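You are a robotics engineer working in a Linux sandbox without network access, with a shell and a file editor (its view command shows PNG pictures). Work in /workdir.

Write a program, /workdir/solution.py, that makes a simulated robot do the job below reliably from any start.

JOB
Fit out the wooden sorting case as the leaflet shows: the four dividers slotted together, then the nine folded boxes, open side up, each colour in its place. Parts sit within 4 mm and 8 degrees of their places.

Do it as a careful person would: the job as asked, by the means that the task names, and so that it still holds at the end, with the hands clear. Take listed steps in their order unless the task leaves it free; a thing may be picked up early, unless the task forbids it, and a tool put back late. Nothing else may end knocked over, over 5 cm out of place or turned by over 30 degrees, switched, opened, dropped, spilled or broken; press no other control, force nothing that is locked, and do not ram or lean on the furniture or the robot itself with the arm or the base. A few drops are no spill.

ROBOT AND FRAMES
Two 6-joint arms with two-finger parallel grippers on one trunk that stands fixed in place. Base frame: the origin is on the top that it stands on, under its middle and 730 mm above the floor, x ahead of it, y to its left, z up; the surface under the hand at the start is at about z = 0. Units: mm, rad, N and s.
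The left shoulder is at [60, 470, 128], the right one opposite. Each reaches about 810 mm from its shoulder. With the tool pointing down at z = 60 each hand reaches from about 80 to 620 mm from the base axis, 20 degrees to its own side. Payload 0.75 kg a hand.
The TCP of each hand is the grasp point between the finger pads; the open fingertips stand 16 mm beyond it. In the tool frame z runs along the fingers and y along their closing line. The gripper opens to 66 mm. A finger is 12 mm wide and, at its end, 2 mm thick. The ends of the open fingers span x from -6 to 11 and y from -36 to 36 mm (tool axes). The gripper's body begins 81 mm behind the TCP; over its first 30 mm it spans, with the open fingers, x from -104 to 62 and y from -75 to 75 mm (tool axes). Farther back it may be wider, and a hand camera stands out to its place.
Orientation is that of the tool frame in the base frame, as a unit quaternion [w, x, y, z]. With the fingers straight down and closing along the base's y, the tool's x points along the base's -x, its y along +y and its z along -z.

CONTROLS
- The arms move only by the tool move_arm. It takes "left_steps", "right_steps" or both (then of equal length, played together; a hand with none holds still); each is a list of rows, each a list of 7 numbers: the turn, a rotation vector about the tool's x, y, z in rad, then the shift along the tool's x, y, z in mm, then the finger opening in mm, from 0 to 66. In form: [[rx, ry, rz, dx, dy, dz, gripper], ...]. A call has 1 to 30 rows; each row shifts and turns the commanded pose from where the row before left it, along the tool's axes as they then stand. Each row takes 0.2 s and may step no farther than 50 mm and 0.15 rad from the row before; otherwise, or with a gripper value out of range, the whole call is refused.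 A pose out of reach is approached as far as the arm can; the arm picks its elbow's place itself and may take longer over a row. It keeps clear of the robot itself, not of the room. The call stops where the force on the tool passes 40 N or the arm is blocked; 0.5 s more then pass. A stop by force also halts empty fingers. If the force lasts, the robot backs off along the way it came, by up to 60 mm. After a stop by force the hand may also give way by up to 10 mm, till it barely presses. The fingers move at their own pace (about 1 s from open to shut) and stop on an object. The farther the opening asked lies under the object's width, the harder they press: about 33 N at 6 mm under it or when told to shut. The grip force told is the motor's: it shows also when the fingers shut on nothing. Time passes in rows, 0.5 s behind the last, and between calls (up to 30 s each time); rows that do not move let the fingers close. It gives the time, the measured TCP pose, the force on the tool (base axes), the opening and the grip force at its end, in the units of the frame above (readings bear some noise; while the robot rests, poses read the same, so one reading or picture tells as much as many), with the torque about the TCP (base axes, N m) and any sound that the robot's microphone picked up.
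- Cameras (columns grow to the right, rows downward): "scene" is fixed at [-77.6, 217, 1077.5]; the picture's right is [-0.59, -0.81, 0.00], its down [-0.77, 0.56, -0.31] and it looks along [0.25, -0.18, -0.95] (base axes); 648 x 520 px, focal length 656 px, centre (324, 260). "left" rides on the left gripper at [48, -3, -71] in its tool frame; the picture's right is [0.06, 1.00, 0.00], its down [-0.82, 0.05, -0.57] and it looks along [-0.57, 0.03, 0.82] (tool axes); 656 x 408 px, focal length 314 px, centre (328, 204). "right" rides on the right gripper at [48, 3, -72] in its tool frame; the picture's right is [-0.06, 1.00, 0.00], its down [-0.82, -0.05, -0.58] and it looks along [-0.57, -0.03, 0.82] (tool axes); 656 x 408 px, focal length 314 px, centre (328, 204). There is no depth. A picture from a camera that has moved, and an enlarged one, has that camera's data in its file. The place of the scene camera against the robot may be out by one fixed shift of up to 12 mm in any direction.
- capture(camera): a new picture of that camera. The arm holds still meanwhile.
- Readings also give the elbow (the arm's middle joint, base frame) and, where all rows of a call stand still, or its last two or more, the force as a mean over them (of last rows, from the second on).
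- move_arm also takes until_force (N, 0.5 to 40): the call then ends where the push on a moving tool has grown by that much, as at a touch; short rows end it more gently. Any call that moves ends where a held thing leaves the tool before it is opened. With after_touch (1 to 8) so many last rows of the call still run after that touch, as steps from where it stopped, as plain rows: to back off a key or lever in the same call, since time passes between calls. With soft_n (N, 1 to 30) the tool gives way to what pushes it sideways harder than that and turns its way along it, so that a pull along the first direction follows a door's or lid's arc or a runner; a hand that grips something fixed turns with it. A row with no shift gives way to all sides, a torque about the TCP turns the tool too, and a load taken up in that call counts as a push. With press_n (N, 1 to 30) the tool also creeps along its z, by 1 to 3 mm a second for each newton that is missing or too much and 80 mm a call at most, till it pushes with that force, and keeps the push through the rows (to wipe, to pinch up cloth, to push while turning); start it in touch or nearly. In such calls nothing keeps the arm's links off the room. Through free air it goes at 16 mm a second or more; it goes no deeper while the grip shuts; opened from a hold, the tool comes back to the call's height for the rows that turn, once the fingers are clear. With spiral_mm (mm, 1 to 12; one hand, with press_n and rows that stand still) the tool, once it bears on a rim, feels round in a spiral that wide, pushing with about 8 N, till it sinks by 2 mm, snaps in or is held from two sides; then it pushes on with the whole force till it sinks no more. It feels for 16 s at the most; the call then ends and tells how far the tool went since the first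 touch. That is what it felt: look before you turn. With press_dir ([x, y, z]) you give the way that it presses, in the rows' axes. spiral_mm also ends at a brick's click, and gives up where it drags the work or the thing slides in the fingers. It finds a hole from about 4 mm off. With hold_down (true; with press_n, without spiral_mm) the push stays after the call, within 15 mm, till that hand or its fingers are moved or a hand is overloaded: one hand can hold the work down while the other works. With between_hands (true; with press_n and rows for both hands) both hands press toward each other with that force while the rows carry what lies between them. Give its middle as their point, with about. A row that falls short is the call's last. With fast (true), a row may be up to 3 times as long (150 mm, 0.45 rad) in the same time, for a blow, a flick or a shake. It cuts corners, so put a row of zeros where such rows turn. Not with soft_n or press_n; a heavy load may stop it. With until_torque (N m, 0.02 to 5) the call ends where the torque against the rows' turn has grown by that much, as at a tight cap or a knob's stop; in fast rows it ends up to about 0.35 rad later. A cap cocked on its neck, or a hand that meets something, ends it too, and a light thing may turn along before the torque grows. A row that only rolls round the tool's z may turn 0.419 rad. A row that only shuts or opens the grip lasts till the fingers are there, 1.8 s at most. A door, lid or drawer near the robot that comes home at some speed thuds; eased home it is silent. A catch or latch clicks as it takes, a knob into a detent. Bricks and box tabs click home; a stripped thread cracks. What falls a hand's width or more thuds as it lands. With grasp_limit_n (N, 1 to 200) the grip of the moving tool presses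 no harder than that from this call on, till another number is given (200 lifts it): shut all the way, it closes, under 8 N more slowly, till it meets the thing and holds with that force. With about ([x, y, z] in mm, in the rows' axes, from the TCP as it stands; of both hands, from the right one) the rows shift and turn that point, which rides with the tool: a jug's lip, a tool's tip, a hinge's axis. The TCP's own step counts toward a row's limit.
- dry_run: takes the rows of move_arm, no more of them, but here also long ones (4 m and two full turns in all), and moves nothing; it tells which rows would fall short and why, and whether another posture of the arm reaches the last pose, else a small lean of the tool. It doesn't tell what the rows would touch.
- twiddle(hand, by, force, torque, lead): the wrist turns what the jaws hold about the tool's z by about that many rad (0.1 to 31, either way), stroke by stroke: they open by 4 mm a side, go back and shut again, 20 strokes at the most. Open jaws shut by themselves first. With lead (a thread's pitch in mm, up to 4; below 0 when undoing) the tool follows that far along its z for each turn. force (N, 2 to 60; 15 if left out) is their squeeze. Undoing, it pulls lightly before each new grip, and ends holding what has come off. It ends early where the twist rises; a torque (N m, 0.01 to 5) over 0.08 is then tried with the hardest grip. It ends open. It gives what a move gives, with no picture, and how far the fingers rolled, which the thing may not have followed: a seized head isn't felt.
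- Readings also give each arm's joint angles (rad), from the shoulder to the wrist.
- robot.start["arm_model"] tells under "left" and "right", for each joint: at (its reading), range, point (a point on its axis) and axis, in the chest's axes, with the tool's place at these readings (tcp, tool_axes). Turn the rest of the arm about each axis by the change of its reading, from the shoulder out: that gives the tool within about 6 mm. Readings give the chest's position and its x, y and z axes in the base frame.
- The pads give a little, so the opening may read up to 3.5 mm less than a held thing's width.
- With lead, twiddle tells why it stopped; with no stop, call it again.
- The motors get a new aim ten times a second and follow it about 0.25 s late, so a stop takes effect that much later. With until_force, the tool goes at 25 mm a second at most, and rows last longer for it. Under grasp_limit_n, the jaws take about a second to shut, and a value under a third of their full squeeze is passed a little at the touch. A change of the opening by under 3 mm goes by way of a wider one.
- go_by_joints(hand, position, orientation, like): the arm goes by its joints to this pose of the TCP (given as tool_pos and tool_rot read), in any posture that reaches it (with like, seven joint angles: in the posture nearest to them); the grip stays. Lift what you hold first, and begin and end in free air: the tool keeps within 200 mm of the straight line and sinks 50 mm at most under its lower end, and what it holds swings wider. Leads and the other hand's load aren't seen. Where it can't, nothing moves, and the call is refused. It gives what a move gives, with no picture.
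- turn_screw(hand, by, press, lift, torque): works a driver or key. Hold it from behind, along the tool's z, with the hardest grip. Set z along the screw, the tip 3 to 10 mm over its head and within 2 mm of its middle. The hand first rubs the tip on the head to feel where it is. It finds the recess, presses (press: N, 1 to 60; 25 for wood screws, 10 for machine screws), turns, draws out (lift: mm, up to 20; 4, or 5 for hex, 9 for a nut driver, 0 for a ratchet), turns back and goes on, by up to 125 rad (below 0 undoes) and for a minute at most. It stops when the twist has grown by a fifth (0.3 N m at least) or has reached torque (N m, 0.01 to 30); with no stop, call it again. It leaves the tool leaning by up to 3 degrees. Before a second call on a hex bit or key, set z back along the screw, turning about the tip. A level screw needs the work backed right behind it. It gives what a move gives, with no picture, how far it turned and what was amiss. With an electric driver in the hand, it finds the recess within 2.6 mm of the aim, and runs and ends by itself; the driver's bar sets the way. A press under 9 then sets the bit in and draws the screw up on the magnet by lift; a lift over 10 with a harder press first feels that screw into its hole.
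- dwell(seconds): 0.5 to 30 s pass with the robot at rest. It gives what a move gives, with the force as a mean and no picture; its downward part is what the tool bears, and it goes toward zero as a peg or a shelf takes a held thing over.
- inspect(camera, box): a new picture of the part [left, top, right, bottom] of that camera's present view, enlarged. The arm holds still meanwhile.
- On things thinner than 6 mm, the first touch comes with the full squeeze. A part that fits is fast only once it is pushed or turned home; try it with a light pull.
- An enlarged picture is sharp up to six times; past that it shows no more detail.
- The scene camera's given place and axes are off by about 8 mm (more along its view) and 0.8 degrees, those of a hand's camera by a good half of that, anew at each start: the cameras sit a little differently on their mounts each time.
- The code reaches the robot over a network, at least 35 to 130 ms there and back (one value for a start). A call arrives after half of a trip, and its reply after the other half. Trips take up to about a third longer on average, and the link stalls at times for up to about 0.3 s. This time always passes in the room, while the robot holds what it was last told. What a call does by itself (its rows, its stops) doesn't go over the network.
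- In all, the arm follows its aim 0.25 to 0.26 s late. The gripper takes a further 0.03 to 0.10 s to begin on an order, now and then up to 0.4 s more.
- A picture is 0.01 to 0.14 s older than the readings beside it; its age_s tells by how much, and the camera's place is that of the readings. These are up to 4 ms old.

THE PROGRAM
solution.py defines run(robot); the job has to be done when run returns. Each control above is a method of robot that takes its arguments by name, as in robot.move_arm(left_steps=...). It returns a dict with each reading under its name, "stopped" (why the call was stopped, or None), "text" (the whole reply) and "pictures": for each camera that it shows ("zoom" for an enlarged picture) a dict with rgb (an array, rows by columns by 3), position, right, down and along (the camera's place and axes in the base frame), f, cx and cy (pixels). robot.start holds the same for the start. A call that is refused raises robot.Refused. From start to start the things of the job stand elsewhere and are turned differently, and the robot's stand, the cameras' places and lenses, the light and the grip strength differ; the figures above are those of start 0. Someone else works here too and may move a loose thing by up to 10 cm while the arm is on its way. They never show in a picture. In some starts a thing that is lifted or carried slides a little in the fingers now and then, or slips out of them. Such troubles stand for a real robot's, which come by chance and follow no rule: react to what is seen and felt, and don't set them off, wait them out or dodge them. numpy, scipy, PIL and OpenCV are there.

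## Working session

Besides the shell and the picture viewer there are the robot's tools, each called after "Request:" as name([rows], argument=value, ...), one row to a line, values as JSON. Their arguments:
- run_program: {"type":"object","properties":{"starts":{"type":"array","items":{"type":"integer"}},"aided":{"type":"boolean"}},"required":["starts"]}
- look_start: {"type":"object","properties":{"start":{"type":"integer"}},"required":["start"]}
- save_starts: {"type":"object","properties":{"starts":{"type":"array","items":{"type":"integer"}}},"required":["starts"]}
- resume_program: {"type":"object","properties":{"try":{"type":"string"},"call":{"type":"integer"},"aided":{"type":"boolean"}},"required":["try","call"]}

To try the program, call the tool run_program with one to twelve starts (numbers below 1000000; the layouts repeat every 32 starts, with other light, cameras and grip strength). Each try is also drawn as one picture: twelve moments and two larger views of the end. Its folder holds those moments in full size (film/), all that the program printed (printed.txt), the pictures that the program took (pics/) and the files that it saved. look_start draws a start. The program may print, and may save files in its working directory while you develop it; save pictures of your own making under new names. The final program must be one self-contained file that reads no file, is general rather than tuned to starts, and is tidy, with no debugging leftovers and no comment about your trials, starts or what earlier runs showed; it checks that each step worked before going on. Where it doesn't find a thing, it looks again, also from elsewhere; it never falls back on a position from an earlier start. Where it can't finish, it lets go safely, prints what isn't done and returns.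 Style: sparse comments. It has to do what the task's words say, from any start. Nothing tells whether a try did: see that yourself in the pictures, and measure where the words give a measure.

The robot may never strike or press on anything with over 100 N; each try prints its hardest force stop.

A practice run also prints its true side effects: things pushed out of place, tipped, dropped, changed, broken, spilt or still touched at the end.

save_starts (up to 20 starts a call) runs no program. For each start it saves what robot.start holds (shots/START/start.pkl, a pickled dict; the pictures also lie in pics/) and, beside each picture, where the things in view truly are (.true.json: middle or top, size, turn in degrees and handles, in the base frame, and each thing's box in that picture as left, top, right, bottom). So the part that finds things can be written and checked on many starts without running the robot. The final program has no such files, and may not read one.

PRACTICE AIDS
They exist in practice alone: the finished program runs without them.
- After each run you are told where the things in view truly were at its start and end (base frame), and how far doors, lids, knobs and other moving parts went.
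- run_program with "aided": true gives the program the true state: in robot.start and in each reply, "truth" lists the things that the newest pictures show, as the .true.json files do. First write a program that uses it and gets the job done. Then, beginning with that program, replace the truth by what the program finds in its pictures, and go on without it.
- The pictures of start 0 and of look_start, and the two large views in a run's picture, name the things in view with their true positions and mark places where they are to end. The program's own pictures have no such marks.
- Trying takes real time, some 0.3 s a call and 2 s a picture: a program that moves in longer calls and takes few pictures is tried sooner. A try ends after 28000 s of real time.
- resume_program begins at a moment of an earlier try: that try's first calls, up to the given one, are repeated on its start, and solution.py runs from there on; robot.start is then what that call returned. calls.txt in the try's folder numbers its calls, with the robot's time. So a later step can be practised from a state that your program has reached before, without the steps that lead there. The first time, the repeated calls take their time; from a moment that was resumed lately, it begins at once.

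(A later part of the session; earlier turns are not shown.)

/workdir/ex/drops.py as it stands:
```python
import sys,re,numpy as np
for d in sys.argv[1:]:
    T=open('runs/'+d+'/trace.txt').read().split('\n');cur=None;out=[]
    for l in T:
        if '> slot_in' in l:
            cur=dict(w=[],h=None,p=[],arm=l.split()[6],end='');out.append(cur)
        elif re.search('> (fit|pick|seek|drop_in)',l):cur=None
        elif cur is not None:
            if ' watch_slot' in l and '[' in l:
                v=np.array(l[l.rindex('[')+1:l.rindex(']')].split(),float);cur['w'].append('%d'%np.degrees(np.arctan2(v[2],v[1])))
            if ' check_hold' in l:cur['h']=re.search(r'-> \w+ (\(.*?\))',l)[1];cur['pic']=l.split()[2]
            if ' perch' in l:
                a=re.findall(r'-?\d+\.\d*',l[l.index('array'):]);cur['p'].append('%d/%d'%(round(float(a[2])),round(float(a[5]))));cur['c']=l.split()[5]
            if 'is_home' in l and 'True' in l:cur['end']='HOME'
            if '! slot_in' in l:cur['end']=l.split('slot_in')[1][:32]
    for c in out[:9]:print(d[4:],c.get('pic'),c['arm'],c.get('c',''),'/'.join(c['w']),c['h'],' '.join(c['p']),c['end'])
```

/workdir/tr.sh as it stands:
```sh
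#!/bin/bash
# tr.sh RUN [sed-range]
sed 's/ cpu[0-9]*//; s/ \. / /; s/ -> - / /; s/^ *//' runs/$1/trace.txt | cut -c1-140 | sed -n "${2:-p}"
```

View /workdir/o.png

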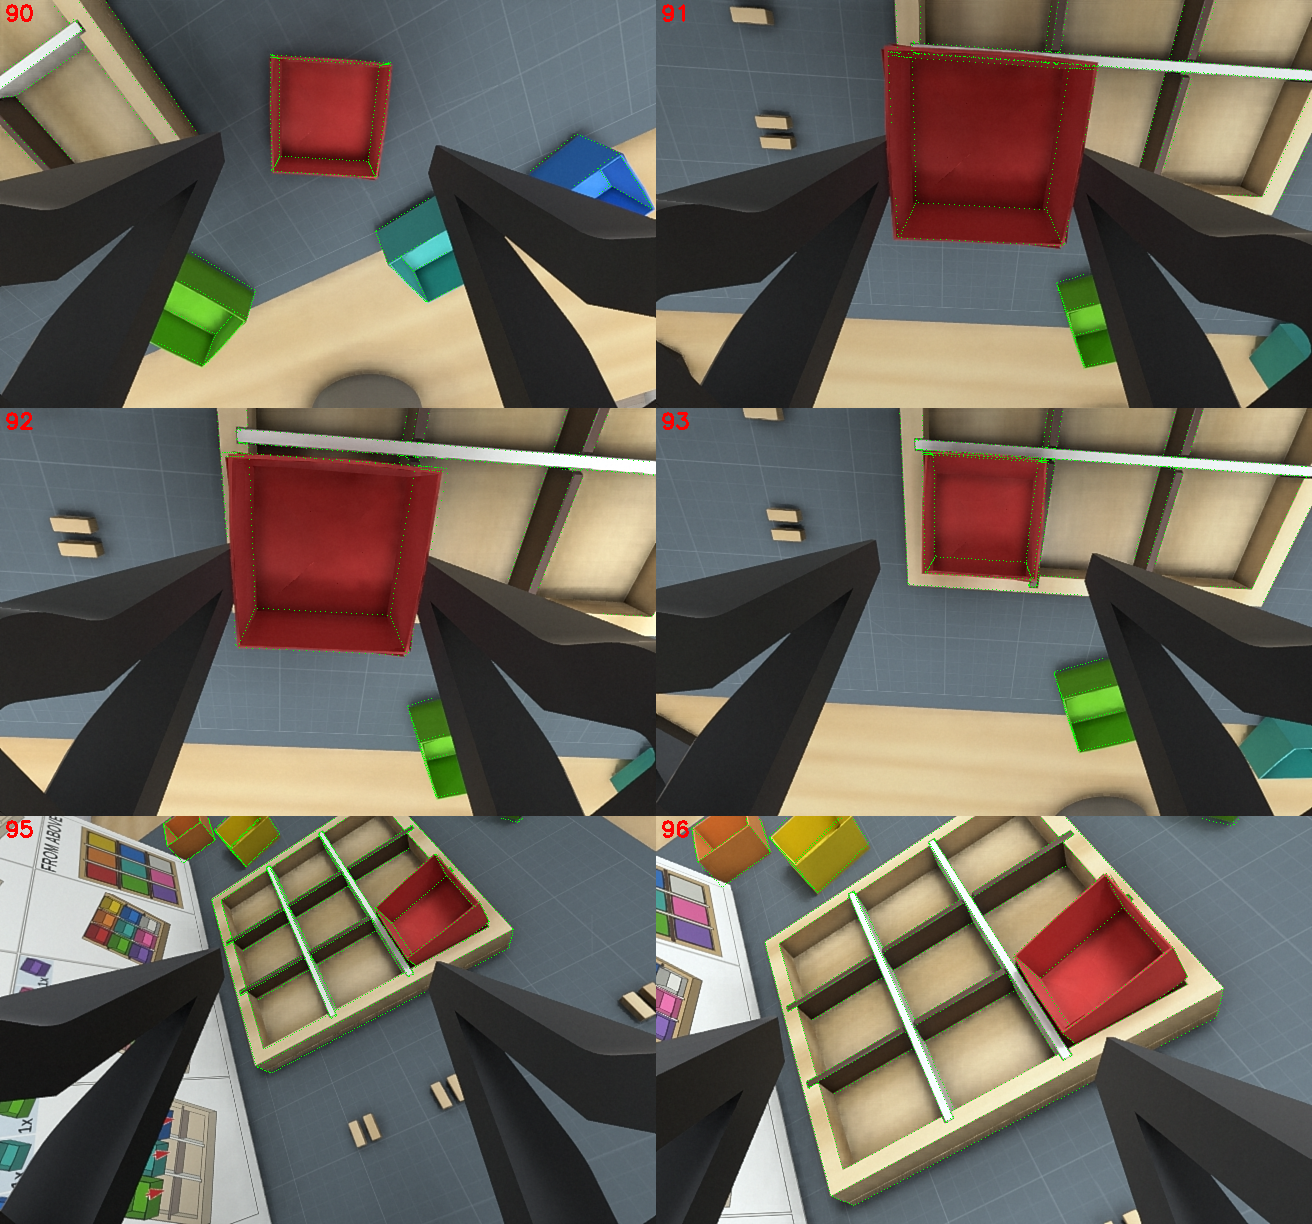

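Request:
run_program(starts=[12,13,14,15,17,18,19,20,21,22,24,26])

```text
start 12: the program ran to its end; ended at 825 s after 488 calls; force stops 0; side effects: none; picture: runs/019_start12/film.png
truly, at the start (base frame, mm): wooden sorting case middle [329.0, 82.0, 20.0], turned -90.0 degrees; dark divider middle [163.0, 211.0, 17.0], turned -171.0 degrees; dark divider middle [349.0, 315.0, 17.0], turned -90.0 degrees; white divider middle [289.0, 315.0, 17.0], turned -90.0 degrees; white divider middle [178.0, 372.0, 17.0], turned -103.0 degrees; red card cell middle [164.0, -148.0, 23.0], turned 12.0 degrees; orange card cell middle [409.0, -162.0, 23.0], turned 93.0 degrees; yellow card cell middle [250.0, -141.0, 23.0], turned 75.0 degrees; green card cell middle [226.0, -297.0, 20.0], turned 28.0 degrees; teal card cell middle [376.0, -69.0, 23.0], turned -88.0 degrees; blue card cell middle [148.0, -32.0, 21.0], turned 80.0 degrees; purple card cell middle [494.0, -350.0, 14.0], turned 124.0 degrees; pink card cell middle [137.0, -269.0, 20.0], turned 38.0 degrees; white card cell middle [314.0, -267.0, 23.0], turned -137.0 degrees; sorting case board middle [422.0, 70.0, 8.0], turned -90.0 degrees; sorting case leaflet middle [588.0, 70.0, 142.0], turned -90.0 degrees
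truly, at the end (base frame, mm): wooden sorting case middle [330.0, 82.0, 20.0], turned -90.0 degrees; dark divider middle [299.0, 82.0, 23.0], turned -90.0 degrees; dark divider middle [360.0, 82.0, 23.0], turned -90.0 degrees; white divider middle [329.0, 112.0, 23.0], turned -180.0 degrees; white divider middle [330.0, 51.0, 23.0], turned 180.0 degrees; red card cell middle [392.0, 144.0, 29.0], turned 1.0 degrees; orange card cell middle [390.0, 81.0, 29.0], turned 90.0 degrees; yellow card cell middle [392.0, 18.0, 29.0], turned 90.0 degrees; green card cell middle [329.0, 143.0, 29.0], turned 0.0 degrees; teal card cell middle [331.0, 82.0, 29.0], turned -89.0 degrees; blue card cell middle [329.0, 20.0, 29.0], turned 90.0 degrees; purple card cell middle [266.0, 143.0, 29.0], turned 89.0 degrees; pink card cell middle [270.0, 81.0, 29.0], turned -91.0 degrees; white card cell middle [268.0, 21.0, 29.0], turned -90.0 degrees
Trying again: the white divider did not slide in.
Trying again: the green box is not in the fingers.
Trying again: the white box is not seen to sit in its cell.
All parts are in place.
time 825.3 cpu 73

start 13: the program ran to its end; ended at 806 s after 468 calls; force stops 0; side effects: none; picture: runs/019_start13/film.png
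truly, at the start (base frame, mm): wooden sorting case middle [331.0, 85.0, 20.0], turned -90.0 degrees; dark divider middle [412.0, 376.0, 17.0], turned 90.0 degrees; dark divider middle [328.0, 364.0, 17.0], turned 87.0 degrees; white divider middle [291.0, 318.0, 17.0], turned -90.0 degrees; white divider middle [192.0, 283.0, 17.0], turned -99.0 degrees; red card cell middle [169.0, -348.0, 14.0], turned 116.0 degrees; orange card cell middle [398.0, -174.0, 23.0], turned -13.0 degrees; yellow card cell middle [129.0, -152.0, 19.0], turned 28.0 degrees; green card cell middle [167.0, -238.0, 23.0], turned -98.0 degrees; teal card cell middle [248.0, -145.0, 23.0], turned -51.0 degrees; blue card cell middle [164.0, 97.0, 23.0], turned -14.0 degrees; purple card cell middle [311.0, -375.0, 14.0], turned -7.0 degrees; pink card cell middle [498.0, -270.0, 23.0], turned -47.0 degrees; white card cell middle [323.0, -245.0, 23.0], turned -88.0 degrees; sorting case board middle [423.0, 73.0, 8.0], turned -90.0 degrees; sorting case leaflet middle [589.0, 72.0, 142.0], turned -90.0 degrees
truly, at the end (base frame, mm): wooden sorting case middle [331.0, 85.0, 20.0], turned -90.0 degrees; dark divider middle [362.0, 85.0, 23.0], turned 90.0 degrees; dark divider middle [300.0, 85.0, 23.0], turned 90.0 degrees; white divider middle [331.0, 54.0, 23.0], turned 0.0 degrees; white divider middle [331.0, 115.0, 23.0], turned 180.0 degrees; red card cell middle [391.0, 147.0, 29.0], turned 90.0 degrees; orange card cell middle [391.0, 84.0, 29.0], turned 90.0 degrees; yellow card cell middle [392.0, 25.0, 29.0], turned 0.0 degrees; green card cell middle [330.0, 147.0, 29.0], turned -90.0 degrees; teal card cell middle [330.0, 86.0, 29.0], turned -90.0 degrees; blue card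 cell middle [330.0, 24.0, 29.0], turned 0.0 degrees; purple card cell middle [270.0, 147.0, 29.0], turned 0.0 degrees; pink card cell middle [269.0, 84.0, 29.0], turned -90.0 degrees; white card cell middle [269.0, 22.0, 29.0], turned -90.0 degrees
Trying again: no hand can get at the white divider.
Trying again: the yellow box is not seen to sit in its cell.
Trying again: the white box is not seen to sit in its cell.
All parts are in place.
time 805.8 cpu 74

start 14: the program ran to its end; ended at 814 s after 467 calls; force stops 0; side effects: none; picture: runs/019_start14/film.png
truly, at the start (base frame, mm): wooden sorting case middle [313.0, 91.0, 20.0], turned -92.0 degrees; dark divider middle [221.0, 327.0, 17.0], turned -92.0 degrees; dark divider middle [122.0, 262.0, 14.0], turned -60.0 degrees; white divider middle [316.0, 381.0, 17.0], turned 92.0 degrees; white divider middle [463.0, 389.0, 17.0], turned -72.0 degrees; red card cell middle [372.0, -95.0, 23.0], turned 74.0 degrees; orange card cell middle [158.0, -281.0, 20.0], turned 180.0 degrees; yellow card cell middle [213.0, -67.0, 23.0], turned -90.0 degrees; green card cell middle [463.0, -189.0, 23.0], turned 60.0 degrees; teal card cell middle [106.0, -165.0, 19.0], turned -124.0 degrees; blue card cell middle [195.0, -354.0, 14.0], turned 8.0 degrees; purple card cell middle [393.0, -365.0, 14.0], turned -169.0 degrees; pink card cell middle [280.0, -69.0, 23.0], turned 178.0 degrees; white card cell middle [378.0, -235.0, 23.0], turned 3.0 degrees; sorting case board middle [405.0, 77.0, 8.0], turned -92.0 degrees; sorting case leaflet middle [571.0, 71.0, 142.0], turned -92.0 degrees
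truly, at the end (base frame, mm): wooden sorting case middle [313.0, 91.0, 20.0], turned -92.0 degrees; dark divider middle [344.0, 90.0, 23.0], turned -92.0 degrees; dark divider middle [282.0, 92.0, 23.0], turned -92.0 degrees; white divider middle [313.0, 61.0, 23.0], turned 178.0 degrees; white divider middle [314.0, 122.0, 23.0], turned -2.0 degrees; red card cell middle [374.0, 152.0, 29.0], turned 88.0 degrees; orange card cell middle [374.0, 90.0, 29.0], turned 89.0 degrees; yellow card cell middle [371.0, 27.0, 29.0], turned -92.0 degrees; green card cell middle [314.0, 153.0, 29.0], turned -91.0 degrees; teal card cell middle [313.0, 91.0, 29.0], turned -91.0 degrees; blue card cell middle [310.0, 29.0, 29.0], turned 178.0 degrees; purple card cell middle [253.0, 155.0, 29.0], turned 178.0 degrees; pink card cell middle [251.0, 93.0, 29.0], turned 178.0 degrees; white card cell middle [249.0, 31.0, 29.0], turned 89.0 degrees
Trying again: the white divider did not slide in.
Trying again: the white box is not seen to sit in its cell.
All parts are in place.
time 814.3 cpu 73

start 15: the program ran to its end; ended at 807 s after 470 calls; force stops 0; side effects: none; picture: runs/019_start15/film.png
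truly, at the start (base frame, mm): wooden sorting case middle [321.0, 99.0, 20.0], turned -88.0 degrees; dark divider middle [198.0, 297.0, 17.0], turned 92.0 degrees; dark divider middle [228.0, 408.0, 17.0], turned -79.0 degrees; white divider middle [123.0, 281.0, 15.0], turned -119.0 degrees; white divider middle [442.0, 353.0, 17.0], turned -19.0 degrees; red card cell middle [513.0, -229.0, 23.0], turned -177.0 degrees; orange card cell middle [365.0, -147.0, 23.0], turned -165.0 degrees; yellow card cell middle [280.0, -63.0, 23.0], turned -155.0 degrees; green card cell middle [240.0, -289.0, 19.0], turned 164.0 degrees; teal card cell middle [158.0, 26.0, 23.0], turned -71.0 degrees; blue card cell middle [277.0, -143.0, 23.0], turned 180.0 degrees; purple card cell middle [408.0, -61.0, 23.0], turned -85.0 degrees; pink card cell middle [191.0, -170.0, 23.0], turned 0.0 degrees; white card cell middle [414.0, -254.0, 23.0], turned -145.0 degrees; sorting case board middle [414.0, 90.0, 8.0], turned -88.0 degrees; sorting case leaflet middle [580.0, 95.0, 142.0], turned -88.0 degrees
truly, at the end (base frame, mm): wooden sorting case middle [321.0, 98.0, 20.0], turned -88.0 degrees; dark divider middle [352.0, 99.0, 23.0], turned 92.0 degrees; dark divider middle [290.0, 97.0, 23.0], turned -88.0 degrees; white divider middle [320.0, 129.0, 23.0], turned -178.0 degrees; white divider middle [322.0, 67.0, 23.0], turned 2.0 degrees; red card cell middle [380.0, 163.0, 29.0], turned -178.0 degrees; orange card cell middle [382.0, 101.0, 29.0], turned -178.0 degrees; yellow card cell middle [385.0, 39.0, 29.0], turned -178.0 degrees; green card cell middle [318.0, 160.0, 29.0], turned -178.0 degrees; teal card cell middle [321.0, 99.0, 29.0], turned -88.0 degrees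; blue card cell middle [324.0, 37.0, 29.0], turned -179.0 degrees; purple card cell middle [259.0, 157.0, 29.0], turned 2.0 degrees; pink card cell middle [260.0, 94.0, 29.0], turned 2.0 degrees; white card cell middle [262.0, 35.0, 29.0], turned -178.0 degrees
Trying again: the white divider did not slide in.
All parts are in place.
time 807.1 cpu 84

start 17: the program ran to its end; ended at 776 s after 428 calls; force stops 0; side effects: none; picture: runs/019_start17/film.png
truly, at the start (base frame, mm): wooden sorting case middle [313.0, 102.0, 20.0], turned -89.0 degrees; dark divider middle [356.0, 418.0, 17.0], turned -94.0 degrees; dark divider middle [331.0, 335.0, 17.0], turned -89.0 degrees; white divider middle [158.0, 141.0, 17.0], turned -114.0 degrees; white divider middle [391.0, 336.0, 17.0], turned -89.0 degrees; red card cell middle [226.0, -137.0, 23.0], turned 27.0 degrees; orange card cell middle [122.0, -234.0, 19.0], turned -3.0 degrees; yellow card cell middle [172.0, -17.0, 23.0], turned -95.0 degrees; green card cell middle [398.0, -143.0, 23.0], turned -86.0 degrees; teal card cell middle [253.0, -294.0, 19.0], turned 137.0 degrees; blue card cell middle [308.0, -60.0, 23.0], turned -87.0 degrees; purple card cell middle [462.0, -275.0, 20.0], turned 168.0 degrees; pink card cell middle [345.0, -376.0, 14.0], turned 90.0 degrees; white card cell middle [495.0, -188.0, 23.0], turned 172.0 degrees; sorting case board middle [406.0, 91.0, 8.0], turned -89.0 degrees; sorting case leaflet middle [572.0, 93.0, 142.0], turned -89.0 degrees
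truly, at the end (base frame, mm): wooden sorting case middle [313.0, 102.0, 20.0], turned -89.0 degrees; dark divider middle [283.0, 102.0, 23.0], turned -89.0 degrees; dark divider middle [344.0, 103.0, 23.0], turned -89.0 degrees; white divider middle [313.0, 133.0, 23.0], turned -179.0 degrees; white divider middle [314.0, 71.0, 23.0], turned 1.0 degrees; red card cell middle [374.0, 165.0, 29.0], turned 1.0 degrees; orange card cell middle [375.0, 104.0, 29.0], turned -90.0 degrees; yellow card cell middle [375.0, 43.0, 29.0], turned -90.0 degrees; green card cell middle [312.0, 164.0, 29.0], turned -89.0 degrees; teal card cell middle [313.0, 103.0, 29.0], turned -179.0 degrees; blue card cell middle [315.0, 40.0, 29.0], turned -90.0 degrees; purple card cell middle [250.0, 163.0, 29.0], turned -179.0 degrees; pink card cell middle [254.0, 101.0, 29.0], turned 90.0 degrees; white card cell middle [254.0, 39.0, 29.0], turned 91.0 degrees
Trying again: the orange box is not in the fingers.
Trying again: the white box is not seen to sit in its cell.
All parts are in place.
time 776.2 cpu 75

start 18: the program ran to its end; ended at 642 s after 373 calls; force stops 0; side effects: none; picture: runs/019_start18/film.png
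truly, at the start (base frame, mm): wooden sorting case middle [323.0, -14.0, 20.0], turned -90.0 degrees; dark divider middle [176.0, 225.0, 17.0], turned -22.0 degrees; dark divider middle [343.0, 219.0, 17.0], turned -90.0 degrees; white divider middle [213.0, 313.0, 17.0], turned -161.0 degrees; white divider middle [443.0, 275.0, 17.0], turned -82.0 degrees; red card cell middle [144.0, -185.0, 22.0], turned 128.0 degrees; orange card cell middle [504.0, -295.0, 23.0], turned -13.0 degrees; yellow card cell middle [157.0, 31.0, 23.0], turned 85.0 degrees; green card cell middle [237.0, -436.0, 14.0], turned -1.0 degrees; teal card cell middle [128.0, -262.0, 19.0], turned -179.0 degrees; blue card cell middle [427.0, -344.0, 23.0], turned -72.0 degrees; purple card cell middle [437.0, -168.0, 23.0], turned 175.0 degrees; pink card cell middle [393.0, -253.0, 23.0], turned -18.0 degrees; white card cell middle [324.0, -389.0, 21.0], turned 73.0 degrees; sorting case board middle [415.0, -26.0, 8.0], turned -90.0 degrees; sorting case leaflet middle [582.0, -26.0, 142.0], turned -90.0 degrees
truly, at the end (base frame, mm): wooden sorting case middle [323.0, -14.0, 20.0], turned -90.0 degrees; dark divider middle [354.0, -14.0, 23.0], turned 90.0 degrees; dark divider middle [293.0, -14.0, 23.0], turned -90.0 degrees; white divider middle [323.0, -45.0, 23.0], turned 0.0 degrees; white divider middle [323.0, 16.0, 23.0], turned 0.0 degrees; red card cell middle [386.0, 47.0, 29.0], turned 0.0 degrees; orange card cell middle [387.0, -14.0, 29.0], turned 0.0 degrees; yellow card cell middle [386.0, -75.0, 29.0], turned 90.0 degrees; green card cell middle [325.0, 47.0, 29.0], turned -89.0 degrees; teal card cell middle [324.0, -14.0, 29.0], turned -180.0 degrees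; blue card cell middle [323.0, -75.0, 29.0], turned -90.0 degrees; purple card cell middle [262.0, 46.0, 29.0], turned -180.0 degrees; pink card cell middle [260.0, -14.0, 29.0], turned 0.0 degrees; white card cell middle [261.0, -77.0, 29.0], turned 90.0 degrees
Trying again: no hand can get at the white divider.
All parts are in place.
time 641.7 cpu 71

start 19: the program ran to its end; ended at 625 s after 360 calls; force stops 0; side effects: none; picture: runs/019_start19/film.png
truly, at the start (base frame, mm): wooden sorting case middle [260.0, 46.0, 20.0], turned -94.0 degrees; dark divider middle [258.0, 341.0, 17.0], turned 83.0 degrees; dark divider middle [406.0, 210.0, 17.0], turned 80.0 degrees; white divider middle [218.0, 327.0, 17.0], turned 90.0 degrees; white divider middle [314.0, 311.0, 17.0], turned 65.0 degrees; red card cell middle [112.0, 45.0, 23.0], turned 89.0 degrees; orange card cell middle [364.0, -335.0, 21.0], turned -88.0 degrees; yellow card cell middle [83.0, 159.0, 21.0], turned 160.0 degrees; green card cell middle [347.0, -254.0, 23.0], turned -104.0 degrees; teal card cell middle [161.0, -255.0, 23.0], turned -11.0 degrees; blue card cell middle [178.0, -149.0, 23.0], turned -73.0 degrees; purple card cell middle [330.0, -121.0, 23.0], turned -91.0 degrees; pink card cell middle [83.0, -194.0, 23.0], turned -171.0 degrees; white card cell middle [231.0, -283.0, 23.0], turned -92.0 degrees; sorting case leaflet middle [517.0, 16.0, 142.0], turned -94.0 degrees; sorting case board middle [351.0, 28.0, 8.0], turned -94.0 degrees
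truly, at the end (base frame, mm): wooden sorting case middle [260.0, 46.0, 20.0], turned -94.0 degrees; dark divider middle [291.0, 44.0, 23.0], turned 86.0 degrees; dark divider middle [229.0, 48.0, 23.0], turned 86.0 degrees; white divider middle [262.0, 77.0, 23.0], turned 176.0 degrees; white divider middle [258.0, 15.0, 23.0], turned -4.0 degrees; red card cell middle [326.0, 102.0, 29.0], turned 86.0 degrees; orange card cell middle [321.0, 42.0, 29.0], turned -94.0 degrees; yellow card cell middle [317.0, -19.0, 29.0], turned 176.0 degrees; green card cell middle [265.0, 107.0, 29.0], turned -94.0 degrees; teal card cell middle [262.0, 46.0, 29.0], turned -94.0 degrees; blue card cell middle [256.0, -16.0, 29.0], turned -94.0 degrees; purple card cell middle [203.0, 111.0, 29.0], turned -94.0 degrees; pink card cell middle [198.0, 50.0, 29.0], turned 176.0 degrees; white card cell middle [194.0, -12.0, 29.0], turned -93.0 degrees
Trying again: the white box is not seen to sit in its cell.
All parts are in place.
time 625.3 cpu 57

start 20: the program ran to its end; ended at 762 s after 443 calls; force stops 0; side effects: none; picture: runs/019_start20/film.png
truly, at the start (base frame, mm): wooden sorting case middle [320.0, 87.0, 20.0], turned -90.0 degrees; dark divider middle [219.0, 319.0, 17.0], turned -90.0 degrees; dark divider middle [339.0, 320.0, 17.0], turned -90.0 degrees; white divider middle [447.0, 391.0, 17.0], turned 158.0 degrees; white divider middle [88.0, 210.0, 8.0], turned -57.0 degrees; red card cell middle [170.0, 57.0, 23.0], turned -80.0 degrees; orange card cell middle [148.0, -64.0, 23.0], turned 24.0 degrees; yellow card cell middle [239.0, -348.0, 14.0], turned -111.0 degrees; green card cell middle [413.0, -171.0, 23.0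], turned 179.0 degrees; teal card cell middle [280.0, -234.0, 23.0], turned 76.0 degrees; blue card cell middle [132.0, -169.0, 20.0], turned 174.0 degrees; purple card cell middle [188.0, -247.0, 23.0], turned -111.0 degrees; pink card cell middle [279.0, -110.0, 23.0], turned -147.0 degrees; white card cell middle [374.0, -326.0, 14.0], turned -16.0 degrees; sorting case board middle [412.0, 75.0, 8.0], turned -90.0 degrees; sorting case leaflet middle [578.0, 75.0, 142.0], turned -90.0 degrees
truly, at the end (base frame, mm): wooden sorting case middle [320.0, 86.0, 20.0], turned -90.0 degrees; dark divider middle [350.0, 87.0, 23.0], turned -90.0 degrees; dark divider middle [289.0, 87.0, 23.0], turned -90.0 degrees; white divider middle [320.0, 117.0, 23.0], turned -180.0 degrees; white divider middle [319.0, 56.0, 23.0], turned 0.0 degrees; red card cell middle [380.0, 149.0, 29.0], turned -90.0 degrees; orange card cell middle [383.0, 87.0, 29.0], turned 1.0 degrees; yellow card cell middle [383.0, 24.0, 29.0], turned -180.0 degrees; green card cell middle [319.0, 148.0, 29.0], turned 0.0 degrees; teal card cell middle [320.0, 86.0, 29.0], turned 90.0 degrees; blue card cell middle [321.0, 25.0, 29.0], turned 179.0 degrees; purple card cell middle [257.0, 148.0, 29.0], turned -90.0 degrees; pink card cell middle [257.0, 86.0, 29.0], turned 180.0 degrees; white card cell middle [260.0, 24.0, 29.0], turned 0.0 degrees
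Trying again: no hand can get at the white divider.
Trying again: the white box is not seen to sit in its cell.
All parts are in place.
time 762.0 cpu 75

start 21: the program ran to its end; ended at 733 s after 412 calls; force stops 0; side effects: none; picture: runs/019_start21/film.png
truly, at the start (base frame, mm): wooden sorting case middle [360.0, 77.0, 20.0], turned -179.0 degrees; dark divider middle [168.0, 88.0, 17.0], turned 108.0 degrees; dark divider middle [349.0, 315.0, 17.0], turned -90.0 degrees; white divider middle [207.0, 346.0, 17.0], turned -148.0 degrees; white divider middle [388.0, 394.0, 17.0], turned -100.0 degrees; red card cell middle [238.0, -214.0, 23.0], turned -74.0 degrees; orange card cell middle [400.0, -346.0, 14.0], turned 123.0 degrees; yellow card cell middle [406.0, -162.0, 23.0], turned 21.0 degrees; green card cell middle [491.0, -299.0, 20.0], turned -59.0 degrees; teal card cell middle [184.0, -302.0, 20.0], turned -109.0 degrees; blue card cell middle [156.0, -218.0, 23.0], turned 22.0 degrees; purple card cell middle [292.0, -77.0, 23.0], turned -15.0 degrees; pink card cell middle [319.0, -320.0, 14.0], turned 89.0 degrees; white card cell middle [119.0, -132.0, 14.0], turned -73.0 degrees; sorting case board middle [422.0, 70.0, 8.0], turned -90.0 degrees; sorting case leaflet middle [588.0, 70.0, 142.0], turned -90.0 degrees
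truly, at the end (base frame, mm): wooden sorting case middle [360.0, 77.0, 20.0], turned -179.0 degrees; dark divider middle [359.0, 108.0, 23.0], turned -179.0 degrees; dark divider middle [361.0, 46.0, 23.0], turned -179.0 degrees; white divider middle [329.0, 76.0, 23.0], turned 91.0 degrees; white divider middle [391.0, 77.0, 23.0], turned -89.0 degrees; red card cell middle [424.0, 17.0, 29.0], turned -89.0 degrees; orange card cell middle [363.0, 14.0, 29.0], turned 91.0 degrees; yellow card cell middle [300.0, 14.0, 29.0], turned 1.0 degrees; green card cell middle [420.0, 77.0, 29.0], turned 1.0 degrees; teal card cell middle [360.0, 77.0, 29.0], turned -89.0 degrees; blue card cell middle [300.0, 75.0, 29.0], turned -89.0 degrees; purple card cell middle [420.0, 142.0, 29.0], turned 1.0 degrees; pink card cell middle [358.0, 139.0, 29.0], turned 91.0 degrees; white card cell middle [296.0, 138.0, 29.0], turned 1.0 degrees
Trying again: the white box is not in the fingers.
All parts are in place.
time 733.5 cpu 69

start 22: the program ran to its end; ended at 623 s after 354 calls; force stops 0; side effects: none; picture: runs/019_start22/film.png
truly, at the start (base frame, mm): wooden sorting case middle [318.0, -11.0, 20.0], turned -90.0 degrees; dark divider middle [163.0, 276.0, 17.0], turned -34.0 degrees; dark divider middle [339.0, 222.0, 17.0], turned -90.0 degrees; white divider middle [182.0, 20.0, 17.0], turned -98.0 degrees; white divider middle [426.0, 234.0, 17.0], turned 81.0 degrees; red card cell middle [51.0, -164.0, 14.0], turned -56.0 degrees; orange card cell middle [199.0, -269.0, 23.0], turned -173.0 degrees; yellow card cell middle [155.0, -144.0, 23.0], turned 53.0 degrees; green card cell middle [384.0, -452.0, 14.0], turned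 -12.0 degrees; teal card cell middle [100.0, -317.0, 14.0], turned -2.0 degrees; blue card cell middle [307.0, -233.0, 23.0], turned 43.0 degrees; purple card cell middle [265.0, -486.0, 14.0], turned 160.0 degrees; pink card cell middle [276.0, -339.0, 23.0], turned 80.0 degrees; white card cell middle [471.0, -293.0, 23.0], turned 12.0 degrees
truly, at the end (base frame, mm): wooden sorting case middle [318.0, -10.0, 20.0], turned -90.0 degrees; dark divider middle [348.0, -11.0, 23.0], turned 90.0 degrees; dark divider middle [287.0, -11.0, 23.0], turned -90.0 degrees; white divider middle [318.0, 20.0, 23.0], turned 180.0 degrees; white divider middle [317.0, -41.0, 23.0], turned 0.0 degrees; red card cell middle [379.0, 50.0, 29.0], turned 0.0 degrees; orange card cell middle [380.0, -13.0, 29.0], turned 89.0 degrees; yellow card cell middle [378.0, -73.0, 29.0], turned 89.0 degrees; green card cell middle [319.0, 50.0, 29.0], turned -1.0 degrees; teal card cell middle [317.0, -11.0, 29.0], turned 0.0 degrees; blue card cell middle [318.0, -73.0, 29.0], turned 0.0 degrees; purple card cell middle [258.0, 50.0, 29.0], turned 179.0 degrees; pink card cell middle [255.0, -10.0, 29.0], turned 90.0 degrees; white card cell middle [257.0, -73.0, 29.0], turned -1.0 degrees
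All parts are in place.
time 623.2 cpu 61

start 24: the program ran to its end; ended at 648 s after 380 calls; force stops 0; side effects: none; picture: runs/019_start24/film.png
truly, at the start (base frame, mm): wooden sorting case middle [186.0, 34.0, 20.0], turned 91.0 degrees; dark divider middle [114.0, 258.0, 17.0], turned -106.0 degrees; dark divider middle [278.0, 260.0, 17.0], turned -89.0 degrees; white divider middle [243.0, 335.0, 17.0], turned 86.0 degrees; white divider middle [201.0, 310.0, 17.0], turned 92.0 degrees; red card cell middle [276.0, -243.0, 23.0], turned 9.0 degrees; orange card cell middle [182.0, -334.0, 23.0], turned 119.0 degrees; yellow card cell middle [352.0, -209.0, 23.0], turned -14.0 degrees; green card cell middle [346.0, -55.0, 23.0], turned -73.0 degrees; teal card cell middle [433.0, -258.0, 23.0], turned -166.0 degrees; blue card cell middle [430.0, -345.0, 21.0], turned -114.0 degrees; purple card cell middle [246.0, -119.0, 23.0], turned -7.0 degrees; pink card cell middle [194.0, -213.0, 23.0], turned -120.0 degrees; white card cell middle [287.0, -317.0, 23.0], turned -86.0 degrees; sorting case leaflet middle [520.0, 18.0, 142.0], turned -89.0 degrees; sorting case board middle [354.0, 16.0, 8.0], turned -89.0 degrees
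truly, at the end (base frame, mm): wooden sorting case middle [186.0, 34.0, 20.0], turned 91.0 degrees; dark divider middle [217.0, 34.0, 23.0], turned -89.0 degrees; dark divider middle [155.0, 34.0, 23.0], turned -89.0 degrees; white divider middle [186.0, 4.0, 23.0], turned 1.0 degrees; white divider middle [186.0, 65.0, 23.0], turned -180.0 degrees; red card cell middle [248.0, 95.0, 29.0], turned 1.0 degrees; orange card cell middle [247.0, 36.0, 29.0], turned 90.0 degrees; yellow card cell middle [248.0, -26.0, 29.0], turned 0.0 degrees; green card cell middle [186.0, 95.0, 29.0], turned -90.0 degrees; teal card cell middle [186.0, 34.0, 29.0], turned -179.0 degrees; blue card cell middle [187.0, -27.0, 29.0], turned -89.0 degrees; purple card cell middle [123.0, 95.0, 29.0], turned 0.0 degrees; pink card cell middle [123.0, 34.0, 29.0], turned -89.0 degrees; white card cell middle [126.0, -27.0, 29.0], turned -89.0 degrees
All parts are in place.
time 648.1 cpu 61

start 26: the program ran to its end; ended at 658 s after 374 calls; force stops 0; side effects: none; picture: runs/019_start26/film.png
truly, at the start (base frame, mm): wooden sorting case middle [327.0, 52.0, 20.0], turned -90.0 degrees; dark divider middle [249.0, 321.0, 17.0], turned 91.0 degrees; dark divider middle [345.0, 285.0, 17.0], turned -90.0 degrees; white divider middle [175.0, 265.0, 17.0], turned -105.0 degrees; white divider middle [405.0, 285.0, 17.0], turned -90.0 degrees; red card cell middle [396.0, -302.0, 23.0], turned -132.0 degrees; orange card cell middle [405.0, -409.0, 14.0], turned -156.0 degrees; yellow card cell middle [145.0, 18.0, 21.0], turned -81.0 degrees; green card cell middle [322.0, -210.0, 23.0], turned 47.0 degrees; teal card cell middle [196.0, -274.0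, 23.0], turned -97.0 degrees; blue card cell middle [358.0, -97.0, 23.0], turned 57.0 degrees; purple card cell middle [215.0, -104.0, 23.0], turned 111.0 degrees; pink card cell middle [226.0, -188.0, 23.0], turned 1.0 degrees; white card cell middle [501.0, -284.0, 23.0], turned 84.0 degrees; sorting case board middle [420.0, 40.0, 8.0], turned -90.0 degrees; sorting case leaflet middle [586.0, 42.0, 142.0], turned -90.0 degrees
truly, at the end (base frame, mm): wooden sorting case middle [327.0, 52.0, 20.0], turned -89.0 degrees; dark divider middle [296.0, 51.0, 23.0], turned 91.0 degrees; dark divider middle [357.0, 52.0, 23.0], turned -89.0 degrees; white divider middle [327.0, 21.0, 23.0], turned -179.0 degrees; white divider middle [326.0, 82.0, 23.0], turned 1.0 degrees; red card cell middle [387.0, 113.0, 29.0], turned -89.0 degrees; orange card cell middle [389.0, 51.0, 29.0], turned -180.0 degrees; yellow card cell middle [388.0, -9.0, 29.0], turned -179.0 degrees; green card cell middle [327.0, 113.0, 29.0], turned 90.0 degrees; teal card cell middle [326.0, 51.0, 29.0], turned -180.0 degrees; blue card cell middle [328.0, -11.0, 29.0], turned 91.0 degrees; purple card cell middle [265.0, 113.0, 29.0], turned 90.0 degrees; pink card cell middle [265.0, 50.0, 29.0], turned 1.0 degrees; white card cell middle [266.0, -10.0, 29.0], turned 90.0 degrees
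All parts are in place.
time 657.5 cpu 62
```

```bash
cd /workdir
rm -rf src_old4; cp -r src src_old4; cat runs/019_start12/printed.txt; python ex/drops.py $(ls runs | grep 019_)
```

```text
Trying again: the white divider did not slide in.
Trying again: the green box is not in the fingers.
Trying again: the white box is not seen to sit in its cell.
All parts are in place.
time 825.3 cpu 73
start12 p31 left dark 31/46 (4.3 0.5 11.9 y-0.0 t180) 0/0 0/0 HOME
start12 p49 left dark 133/51 (4.3 0.2 12.1 y-0.1 t180) 1/1 0/0 HOME
start12 p67 left white 153/111 (2.7 -0.7 11.5 y179.8 t180) 0/0 0/0 HOME
start12 p87 left white 153/119 (2.6 0.6 18.2 y0.2 t162) 0/4 1/4  the white divider did not slide
start12 p106 left white 153/118 (3.2 0.6 20.5 y-0.2 t162) 0/0 0/0 HOME
start13 p30 left dark 31/133 (19.4 -0.3 10.7 y-0.3 t180) 0/1 0/0 HOME
start13 p50 left dark 133/51 (4.0 2.4 11.7 y0.5 t180) 0/0 0/0 HOME
start13 p66 left white 27/68 (3.1 -0.8 13.2 y-180.0 t180) -2/0 0/0 HOME
start13 p85 left white 152/111 (0.3 -0.6 14.6 y0.0 t180) -2/-1 0/0 HOME
start14 p29 left dark 32/134 (5.7 0.3 12.5 y-0.1 t180) -1/0 0/0 HOME
start14 p47 left dark 135/47 (3.0 -0.0 11.8 y0.2 t180) 0/0 0/0 HOME
start14 p65 left white 27/68 (2.6 -0.8 11.6 y179.9 t180) -2/0 -2/0  the white divider did not slide
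start14 p80 left white 31/68 (2.5 -0.2 11.6 y-179.9 t180) -2/0 0/0 HOME
start14 p98 left white 27/68 (2.8 -0.5 11.7 y179.9 t180) -2/0 0/0 HOME
start15 p31 left dark 44/131 (4.0 0.8 11.7 y-0.1 t180) -1/0 0/0 HOME
start15 p49 left dark 43/131 (-9.9 1.5 9.7 y-0.0 t180) 0/0 0/0 HOME
start15 p67 left white 26/61 (2.5 -0.2 15.1 y-0.3 t162) -1/0 0/0 HOME
start15 p85 left white 153/111 (2.2 0.0 12.3 y-0.1 t180) -1/-3 -1/-3  the white divider did not slide
start15 p100 left white 149/110 (2.3 0.4 11.2 y-0.0 t179) 1/-1 0/0 HOME
start17 p29 left dark 31/131 (3.8 -0.4 13.8 y180.0 t180) 0/0 0/0 HOME
start17 p47 left dark 133/133 (-7.0 4.7 12.3 y0.7 t180) 0/0 0/-1 HOME
start17 p63 left white 27/68 (4.6 0.1 11.3 y-180.0 t180) -2/0 0/0 HOME
start17 p79 left white 152/111 (6.7 0.6 11.6 y0.3 t180) 0/-2 0/0 HOME
start18 p31 left dark 32/133 (0.9 -2.1 12.2 y179.7 t179) 0/0 1/0 HOME
start18 p49 left dark 147/137 (3.9 -2.5 12.5 y-0.5 t162) -1/0 -1/0 HOME
start18 p65 left white 27/68 (0.6 -1.6 9.8 y179.4 t180) -2/0 0/0 HOME
start18 p85 left white 27/61 (3.3 -0.6 17.7 y-179.8 t162) 0/1 0/0 HOME
start19 p29 left dark 31/138 (-47.5 0.1 28.7 y-0.2 t162) 0/0 0/0 HOME
start19 p45 left dark 136/43 (16.5 1.0 10.2 y0.3 t180) 1/0 0/0 HOME
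start19 p63 left white 153/111 (5.2 -0.8 12.1 y-0.0 t180) -1/-2 0/0 HOME
start19 p81 left white 27/69 (13.2 1.2 10.8 y0.1 t180) -1/0 0/0 HOME
start20 p30 left dark 133/46 (4.9 -0.2 10.8 y-0.0 t180) -1/0 0/0 HOME
start20 p48 left dark 31/133 (4.6 0.5 13.0 y-0.1 t180) -1/0 0/0 HOME
start20 p68 left white 27/68 (3.0 0.8 12.3 y-0.1 t180) 0/0 0/0 HOME
start20 p87 left white 27/68 (3.1 0.3 12.6 y-0.1 t180) -1/0 0/0 HOME
start21 p28 left dark 27/57 (1.6 -0.2 10.0 y0.2 t180) 0/0 0/1 HOME
start21 p44 left dark 152/111 (2.5 0.3 12.1 y-180.0 t180) 0/-2 0/0 HOME
start21 p62 left white 31/57 (15.2 -1.0 11.2 y180.0 t180) -1/-1 0/0 HOME
start21 p80 left white 135/48 (3.4 1.4 12.8 y180.0 t180) 0/0 0/0 HOME
start22 p30 left dark 133/46 (4.6 2.0 12.2 y0.2 t180) 0/0 0/0 HOME
start22 p48 left dark 148/138 (5.7 -1.7 12.7 y0.1 t161) 0/0 0/0 HOME
start22 p66 left white 152/111 (2.5 -0.4 10.3 y-0.1 t180) 0/-2 0/0 HOME
start22 p84 left white 152/119 (5.9 -0.4 12.5 y-0.0 t162) -1/0 0/0 HOME
start24 p29 left dark 148/45 (3.6 0.2 11.3 y-0.0 t180) 0/0 0/0 HOME
start24 p47 left dark 132/45 (4.5 0.8 12.1 y0.1 t180) 0/0 0/0 HOME
start24 p67 left white 152/111 (4.1 -0.4 11.6 y0.2 t180) 0/0 0/0 HOME
start24 p85 left white 27/68 (14.8 -0.8 14.8 y0.2 t179) -1/0 0/0 HOME
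start26 p29 left dark 32/132 (2.5 0.1 11.3 y-0.0 t180) -1/0 0/0 HOME
start26 p47 left dark 133/45 (4.0 0.7 11.3 y0.0 t180) 0/0 0/0 HOME
start26 p65 left white 27/68 (3.4 -0.0 12.3 y0.1 t180) -1/0 0/0 HOME
start26 p83 left white 152/111 (3.6 0.1 11.8 y-0.0 t180) 0/-1 0/0 HOME
```

```bash
cd /workdir && for s in 13 18 20; do echo == $s; ./tr.sh 019_start$s | grep -v " case \(scene\|left\|right\) " | grep -B7 -A14 "! route"; done
```

```text
== 13
290.6 c162 p68 slide left (327.2 51.9 117.0 y-0.1 t180) 10 [-0.9  0.1 -1.3]
290.6 c162 p68 > look_over .
299.2 c165 p69 > locate case
303.7 c169 p71 perch white divider (332.2 50.2 23.5 y-0.1 t0) -> True ('s0.73 n390', array([[ 0.4, -0. ,  0. ],       [ 0.4, -0.2, -0.1]]))
303.7 c169 p71 is_home white divider -> True (30.7 -0.0 14.0 y90.0 t0)
303.7 c169 p71 > fit white divider
303.7 c169 p71 > pick white divider .
303.7 c169 p71 ! route no hand can get at the white divider
303.7 c169 p71 ! pick no hand can get at the white divider
303.7 c169 p71 > recover white divider
303.7 c169 p71 > seek white divider
303.7 c169 p71 > locate white divider
311.0 c171 p72 track white divider -> False (227.9 75.0 17.6 y89.8 t1) s0.98 n50
311.0 c171 p72 track white divider -> True (189.8 271.7 16.6 y80.2 t1) s0.61 n69
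311.0 c171 p72 find white divider -> True (189.8 271.7 16.6 y80.2 t1)
311.0 c171 p72 is_home white divider -> False (-190.5 -143.0 6.7 y170.4 t1)
311.0 c171 p72 > pick white divider .
311.0 c171 p72 route white divider -> plan 1.2 left g0.0 open16 (332.3 111.5 23.6 y-0.1 t0) 
311.0 c171 p72 > locate white divider left
313.4 c173 p73 track white divider -> True (192.0 284.3 16.7 y80.3 t1) s0.92 n168
313.4 c173 p73 route white divider -> plan 1.2 left g0.0 open16 (332.3 111.5 23.6 y-0.1 t0) 
317.4 c175 p74 track white divider -> True (192.5 284.0 17.6 y80.6 t0) s0.93 n363
== 18
302.5 c163 p67 slide left (319.1 13.7 117.0 y-0.2 t180) 10 [ 0.4 -0.4 -2.9]
302.5 c163 p67 > look_over .
310.3 c166 p68 > locate case
313.5 c169 p70 perch white divider (323.9 15.6 23.9 y-0.6 t0) -> True ('s0.81 n351', array([[-0.4, -0.5,  0.2],       [-0.4, -0. ,  0. ]]))
313.5 c169 p70 is_home white divider -> True (-30.7 -0.0 14.0 y90.0 t0)
313.5 c169 p70 > fit white divider
313.5 c169 p70 > pick white divider .
313.5 c169 p70 ! route no hand can get at the white divider
313.5 c169 p70 ! pick no hand can get at the white divider
313.5 c169 p70 > recover white divider
313.5 c169 p70 > seek white divider
313.5 c169 p70 > locate white divider
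319.9 c171 p71 track white divider -> False (219.0 -23.9 18.1 y89.7 t1) s0.99 n47
319.9 c171 p71 find white divider -> False (219.0 -23.9 18.1 y89.7 t1)
322.9 c173 p72 track white divider -> False (219.0 -23.9 18.1 y89.7 t1) s0.37 n97
322.9 c173 p72 track white divider -> True (216.4 310.3 16.8 y18.5 t0) s0.69 n78
322.9 c173 p72 find white divider -> True (216.4 310.3 16.8 y18.5 t0)
322.9 c173 p72 is_home white divider -> False (-324.1 -110.8 5.5 y109.1 t0)
322.9 c173 p72 > pick white divider .
322.9 c173 p72 route white divider -> plan 3.8 left g1.9 open16 (323.3 -45.7 23.6 y179.4 t0) 
322.9 c173 p72 > locate white divider left
327.8 c176 p73 track white divider -> True (215.1 312.4 17.8 y18.8 t0) s0.88 n170
== 20
371.7 c205 p70 slide left (319.0 115.7 117.2 y-179.6 t180) 10 [ 0.2 -0.3 -0.9]
371.7 c205 p70 > look_over .
378.1 c208 p71 > locate case
382.7 c212 p73 perch white divider (318.0 116.2 23.2 y0.3 t0) -> True ('s0.80 n371', array([[ 0.5, -0.1, -0.3],       [ 0.5,  0.1,  0.3]]))
382.7 c212 p73 is_home white divider -> True (-30.7 0.0 14.0 y90.0 t0)
382.7 c212 p73 > fit white divider
382.7 c212 p73 > pick white divider .
382.7 c212 p73 ! route no hand can get at the white divider
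382.7 c212 p73 ! pick no hand can get at the white divider
382.7 c212 p73 > recover white divider
382.7 c212 p73 > seek white divider
382.7 c212 p73 > locate white divider
388.5 c214 p74 track white divider -> False (213.9 78.1 18.2 y90.5 t2) s0.99 n50
388.5 c214 p74 track white divider -> True (85.4 209.0 8.0 y123.1 t0) s0.72 n117
388.5 c214 p74 find white divider -> True (85.4 209.0 8.0 y123.1 t0)
388.5 c214 p74 is_home white divider -> False (-124.6 -232.1 -1.5 y-147.1 t0)
388.5 c214 p74 > pick white divider .
388.5 c214 p74 route white divider -> plan 1.0 left g0.0 open16 (318.3 54.8 23.2 y-179.7 t0) 
388.5 c214 p74 > locate white divider left
391.9 c216 p75 track white divider -> True (85.7 209.4 6.8 y123.0 t0) s0.79 n166
391.9 c216 p75 route white divider -> plan 1.0 left g0.0 open16 (318.3 54.8 23.2 y-179.7 t0) 
395.4 c218 p76 track white divider -> True (84.8 209.5 6.9 y123.1 t0) s0.75 n354
```

```bash
cd /workdir && for s in 12 14 15; do echo == $s; grep -v " case \(scene\|left\|right\) " runs/019_start$s/trace.txt | grep -B9 -A0 "! slot_in" | sed 's/ cpu[0-9]*//; s/  */ /g' | cut -c1-170; done; echo; grep -v " case \(scene\|left\|right\) " runs/018_start2/trace.txt | grep -B9 -A0 "! slot_in" | sed 's/ cpu[0-9]*//; s/  */ /g' | cut -c1-170
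```

```text
== 12
 367.7 c207 p85 settle left (320.4 55.2 57.3 y1.0 t162) . 20 -> - [-0. 0.3 0.1]
 367.7 c209 p87 check_hold left . -> True (2.6 0.6 18.2 y0.2 t162) in case (30.3 -0.0 33.1 y90.0 t0) 3 views s0.82 n349
 369.5 c212 p89 perch white divider (328.6 54.5 21.8 y0.7 t0) . -> True ('s0.62 n111', array([[ 0.7, -0.6, 0.5], [ 0.7, -1.9, 3.9]]))
 369.5 c212 p89 is_home white divider -> False (31.9 0.5 16.2 y89.6 t1)
 370.9 c215 p91 perch white divider (328.6 54.5 21.8 y0.7 t0) . -> True ('s0.62 n115', array([[ 0.6, -1.1, 1.4], [ 0.6, -1.9, 3.8]]))
 370.9 c215 p91 is_home white divider -> False (32.1 0.5 16.6 y89.8 t1)
 373.3 c216 p91 slide left (320.5 55.0 41.9 y0.9 t162) 4 -> - [-2. 0.6 -0.7]
 374.8 c217 p91 shut left white divider 4.0 -> - w3.1 (4.9 0.0 19.2 y-0.0 t163)
 377.2 c218 p91 slide left (319.8 54.8 105.5 y0.9 t162) 10 -> - [-0.9 -0.3 -0.4]
 377.2 c218 p91 ! slot_in the white divider did not slide in
== 14
 292.6 c152 p63 settle left (313.0 123.3 54.3 y-1.5 t180) . 20 -> - [ 0.1 -0.2 -0.3]
 292.6 c154 p65 check_hold left . -> True (2.6 -0.8 11.6 y179.9 t180) in case (-30.4 0.2 32.7 y-89.9 t0) 3 views s0.80 n319
 294.7 c157 p67 perch white divider (315.5 124.2 23.6 y178.5 t0) . -> True ('s0.96 n59', array([[-0.2, -0.5, -2.5], [-0.2, 0.5, -0.3]]))
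 294.7 c157 p67 is_home white divider -> False (-30.6 0.3 12.6 y-89.7 t1)
 296.0 c160 p69 perch white divider (315.5 124.2 23.6 y178.5 t0) . -> True ('s0.96 n59', array([[-0.2, -0.5, -2.5], [-0.2, 0.5, -0.2]]))
 296.0 c160 p69 is_home white divider -> False (-30.6 0.3 12.6 y-89.7 t1)
 298.5 c161 p69 slide left (312.9 123.4 34.9 y-1.6 t180) 4 -> - [-0.1 -0.1 1.1]
 299.4 c162 p69 shut left white divider 4.0 -> - w3.6 (2.9 -0.0 13.8 y-180.0 t180)
 301.9 c163 p69 slide left (312.8 122.9 100.8 y-1.4 t180) 10 -> - [-1. 0.3 -0.2]
 301.9 c163 p69 ! slot_in the white divider did not slide in
== 15
 398.6 c211 p83 settle left (312.2 126.8 54.7 y1.7 t180) . 20 -> - [0.1 0.1 0. ]
 398.6 c213 p85 check_hold left . -> True (2.2 0.0 12.3 y-0.1 t180) in case (-30.6 0.1 33.0 y90.0 t0) 3 views s0.72 n330
 400.3 c216 p87 perch white divider (314.5 126.9 23.3 y1.8 t0) . -> True ('s0.90 n71', array([[ 0. , 0.1, -0.9], [ 0. , 0.3, -2.6]]))
 400.3 c216 p87 is_home white divider -> False (-30.8 0.1 12.2 y90.1 t1)
 401.6 c219 p89 perch white divider (314.5 126.9 23.3 y1.8 t0) . -> True ('s0.89 n72', array([[-0. , 0.1, -0.7], [-0. , 0.3, -2.6]]))
 401.6 c219 p89 is_home white divider -> False (-30.8 0.1 12.3 y90.1 t1)
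 403.9 c220 p89 slide left (312.3 126.9 35.0 y1.7 t180) 4 -> - [-0.8 -1.7 -0.5]
 405.4 c221 p89 shut left white divider 4.0 -> - w3.6 (3.0 -0.0 12.8 y-0.0 t179)
 407.8 c222 p89 slide left (312.6 126.0 99.1 y1.8 t180) 10 -> - [-0.8 0.1 -2.7]
 407.8 c222 p89 ! slot_in the white divider did not slide in

 298.8 c166 p50 settle left (286.4 83.7 57.8 y93.1 t158) . 20 -> - [-0.4 0.2 0.2]
 298.8 c168 p52 check_hold left . -> True (12.0 1.1 24.3 y0.0 t158) in case (-0.1 -30.9 33.0 y179.9 t0) 3 views s0.70 n317
 300.5 c171 p54 perch dark divider (286.3 104.1 21.1 y93.1 t0) . -> True ('s0.67 n141', array([[12.1, 9.2, 8.2], [11.6, 2.8, -4.3]]))
 300.5 c171 p54 is_home dark divider -> False (-12.3 -36.7 16.0 y178.1 t4)
 301.8 c174 p56 perch dark divider (286.3 104.1 21.1 y93.1 t0) . -> True ('s0.79 n139', array([[11.4, 9.4, 8.9], [10.9, 2.6, -4.1]]))
 301.8 c174 p56 is_home dark divider -> False (-11.7 -36.7 16.4 y178.0 t4)
 303.8 c175 p56 slide left (286.3 83.8 42.4 y93.1 t158) 4 -> - [-1.7 0.2 -1.5]
 305.4 c176 p56 shut left dark divider 4.0 -> - w3.5 (22.6 -0.0 28.3 y0.0 t153)
 307.8 c177 p56 slide left (285.3 83.7 105.8 y92.5 t157) 10 -> - [-1. -0.1 -2.4]
 307.8 c177 p56 ! slot_in the dark divider did not slide in
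```

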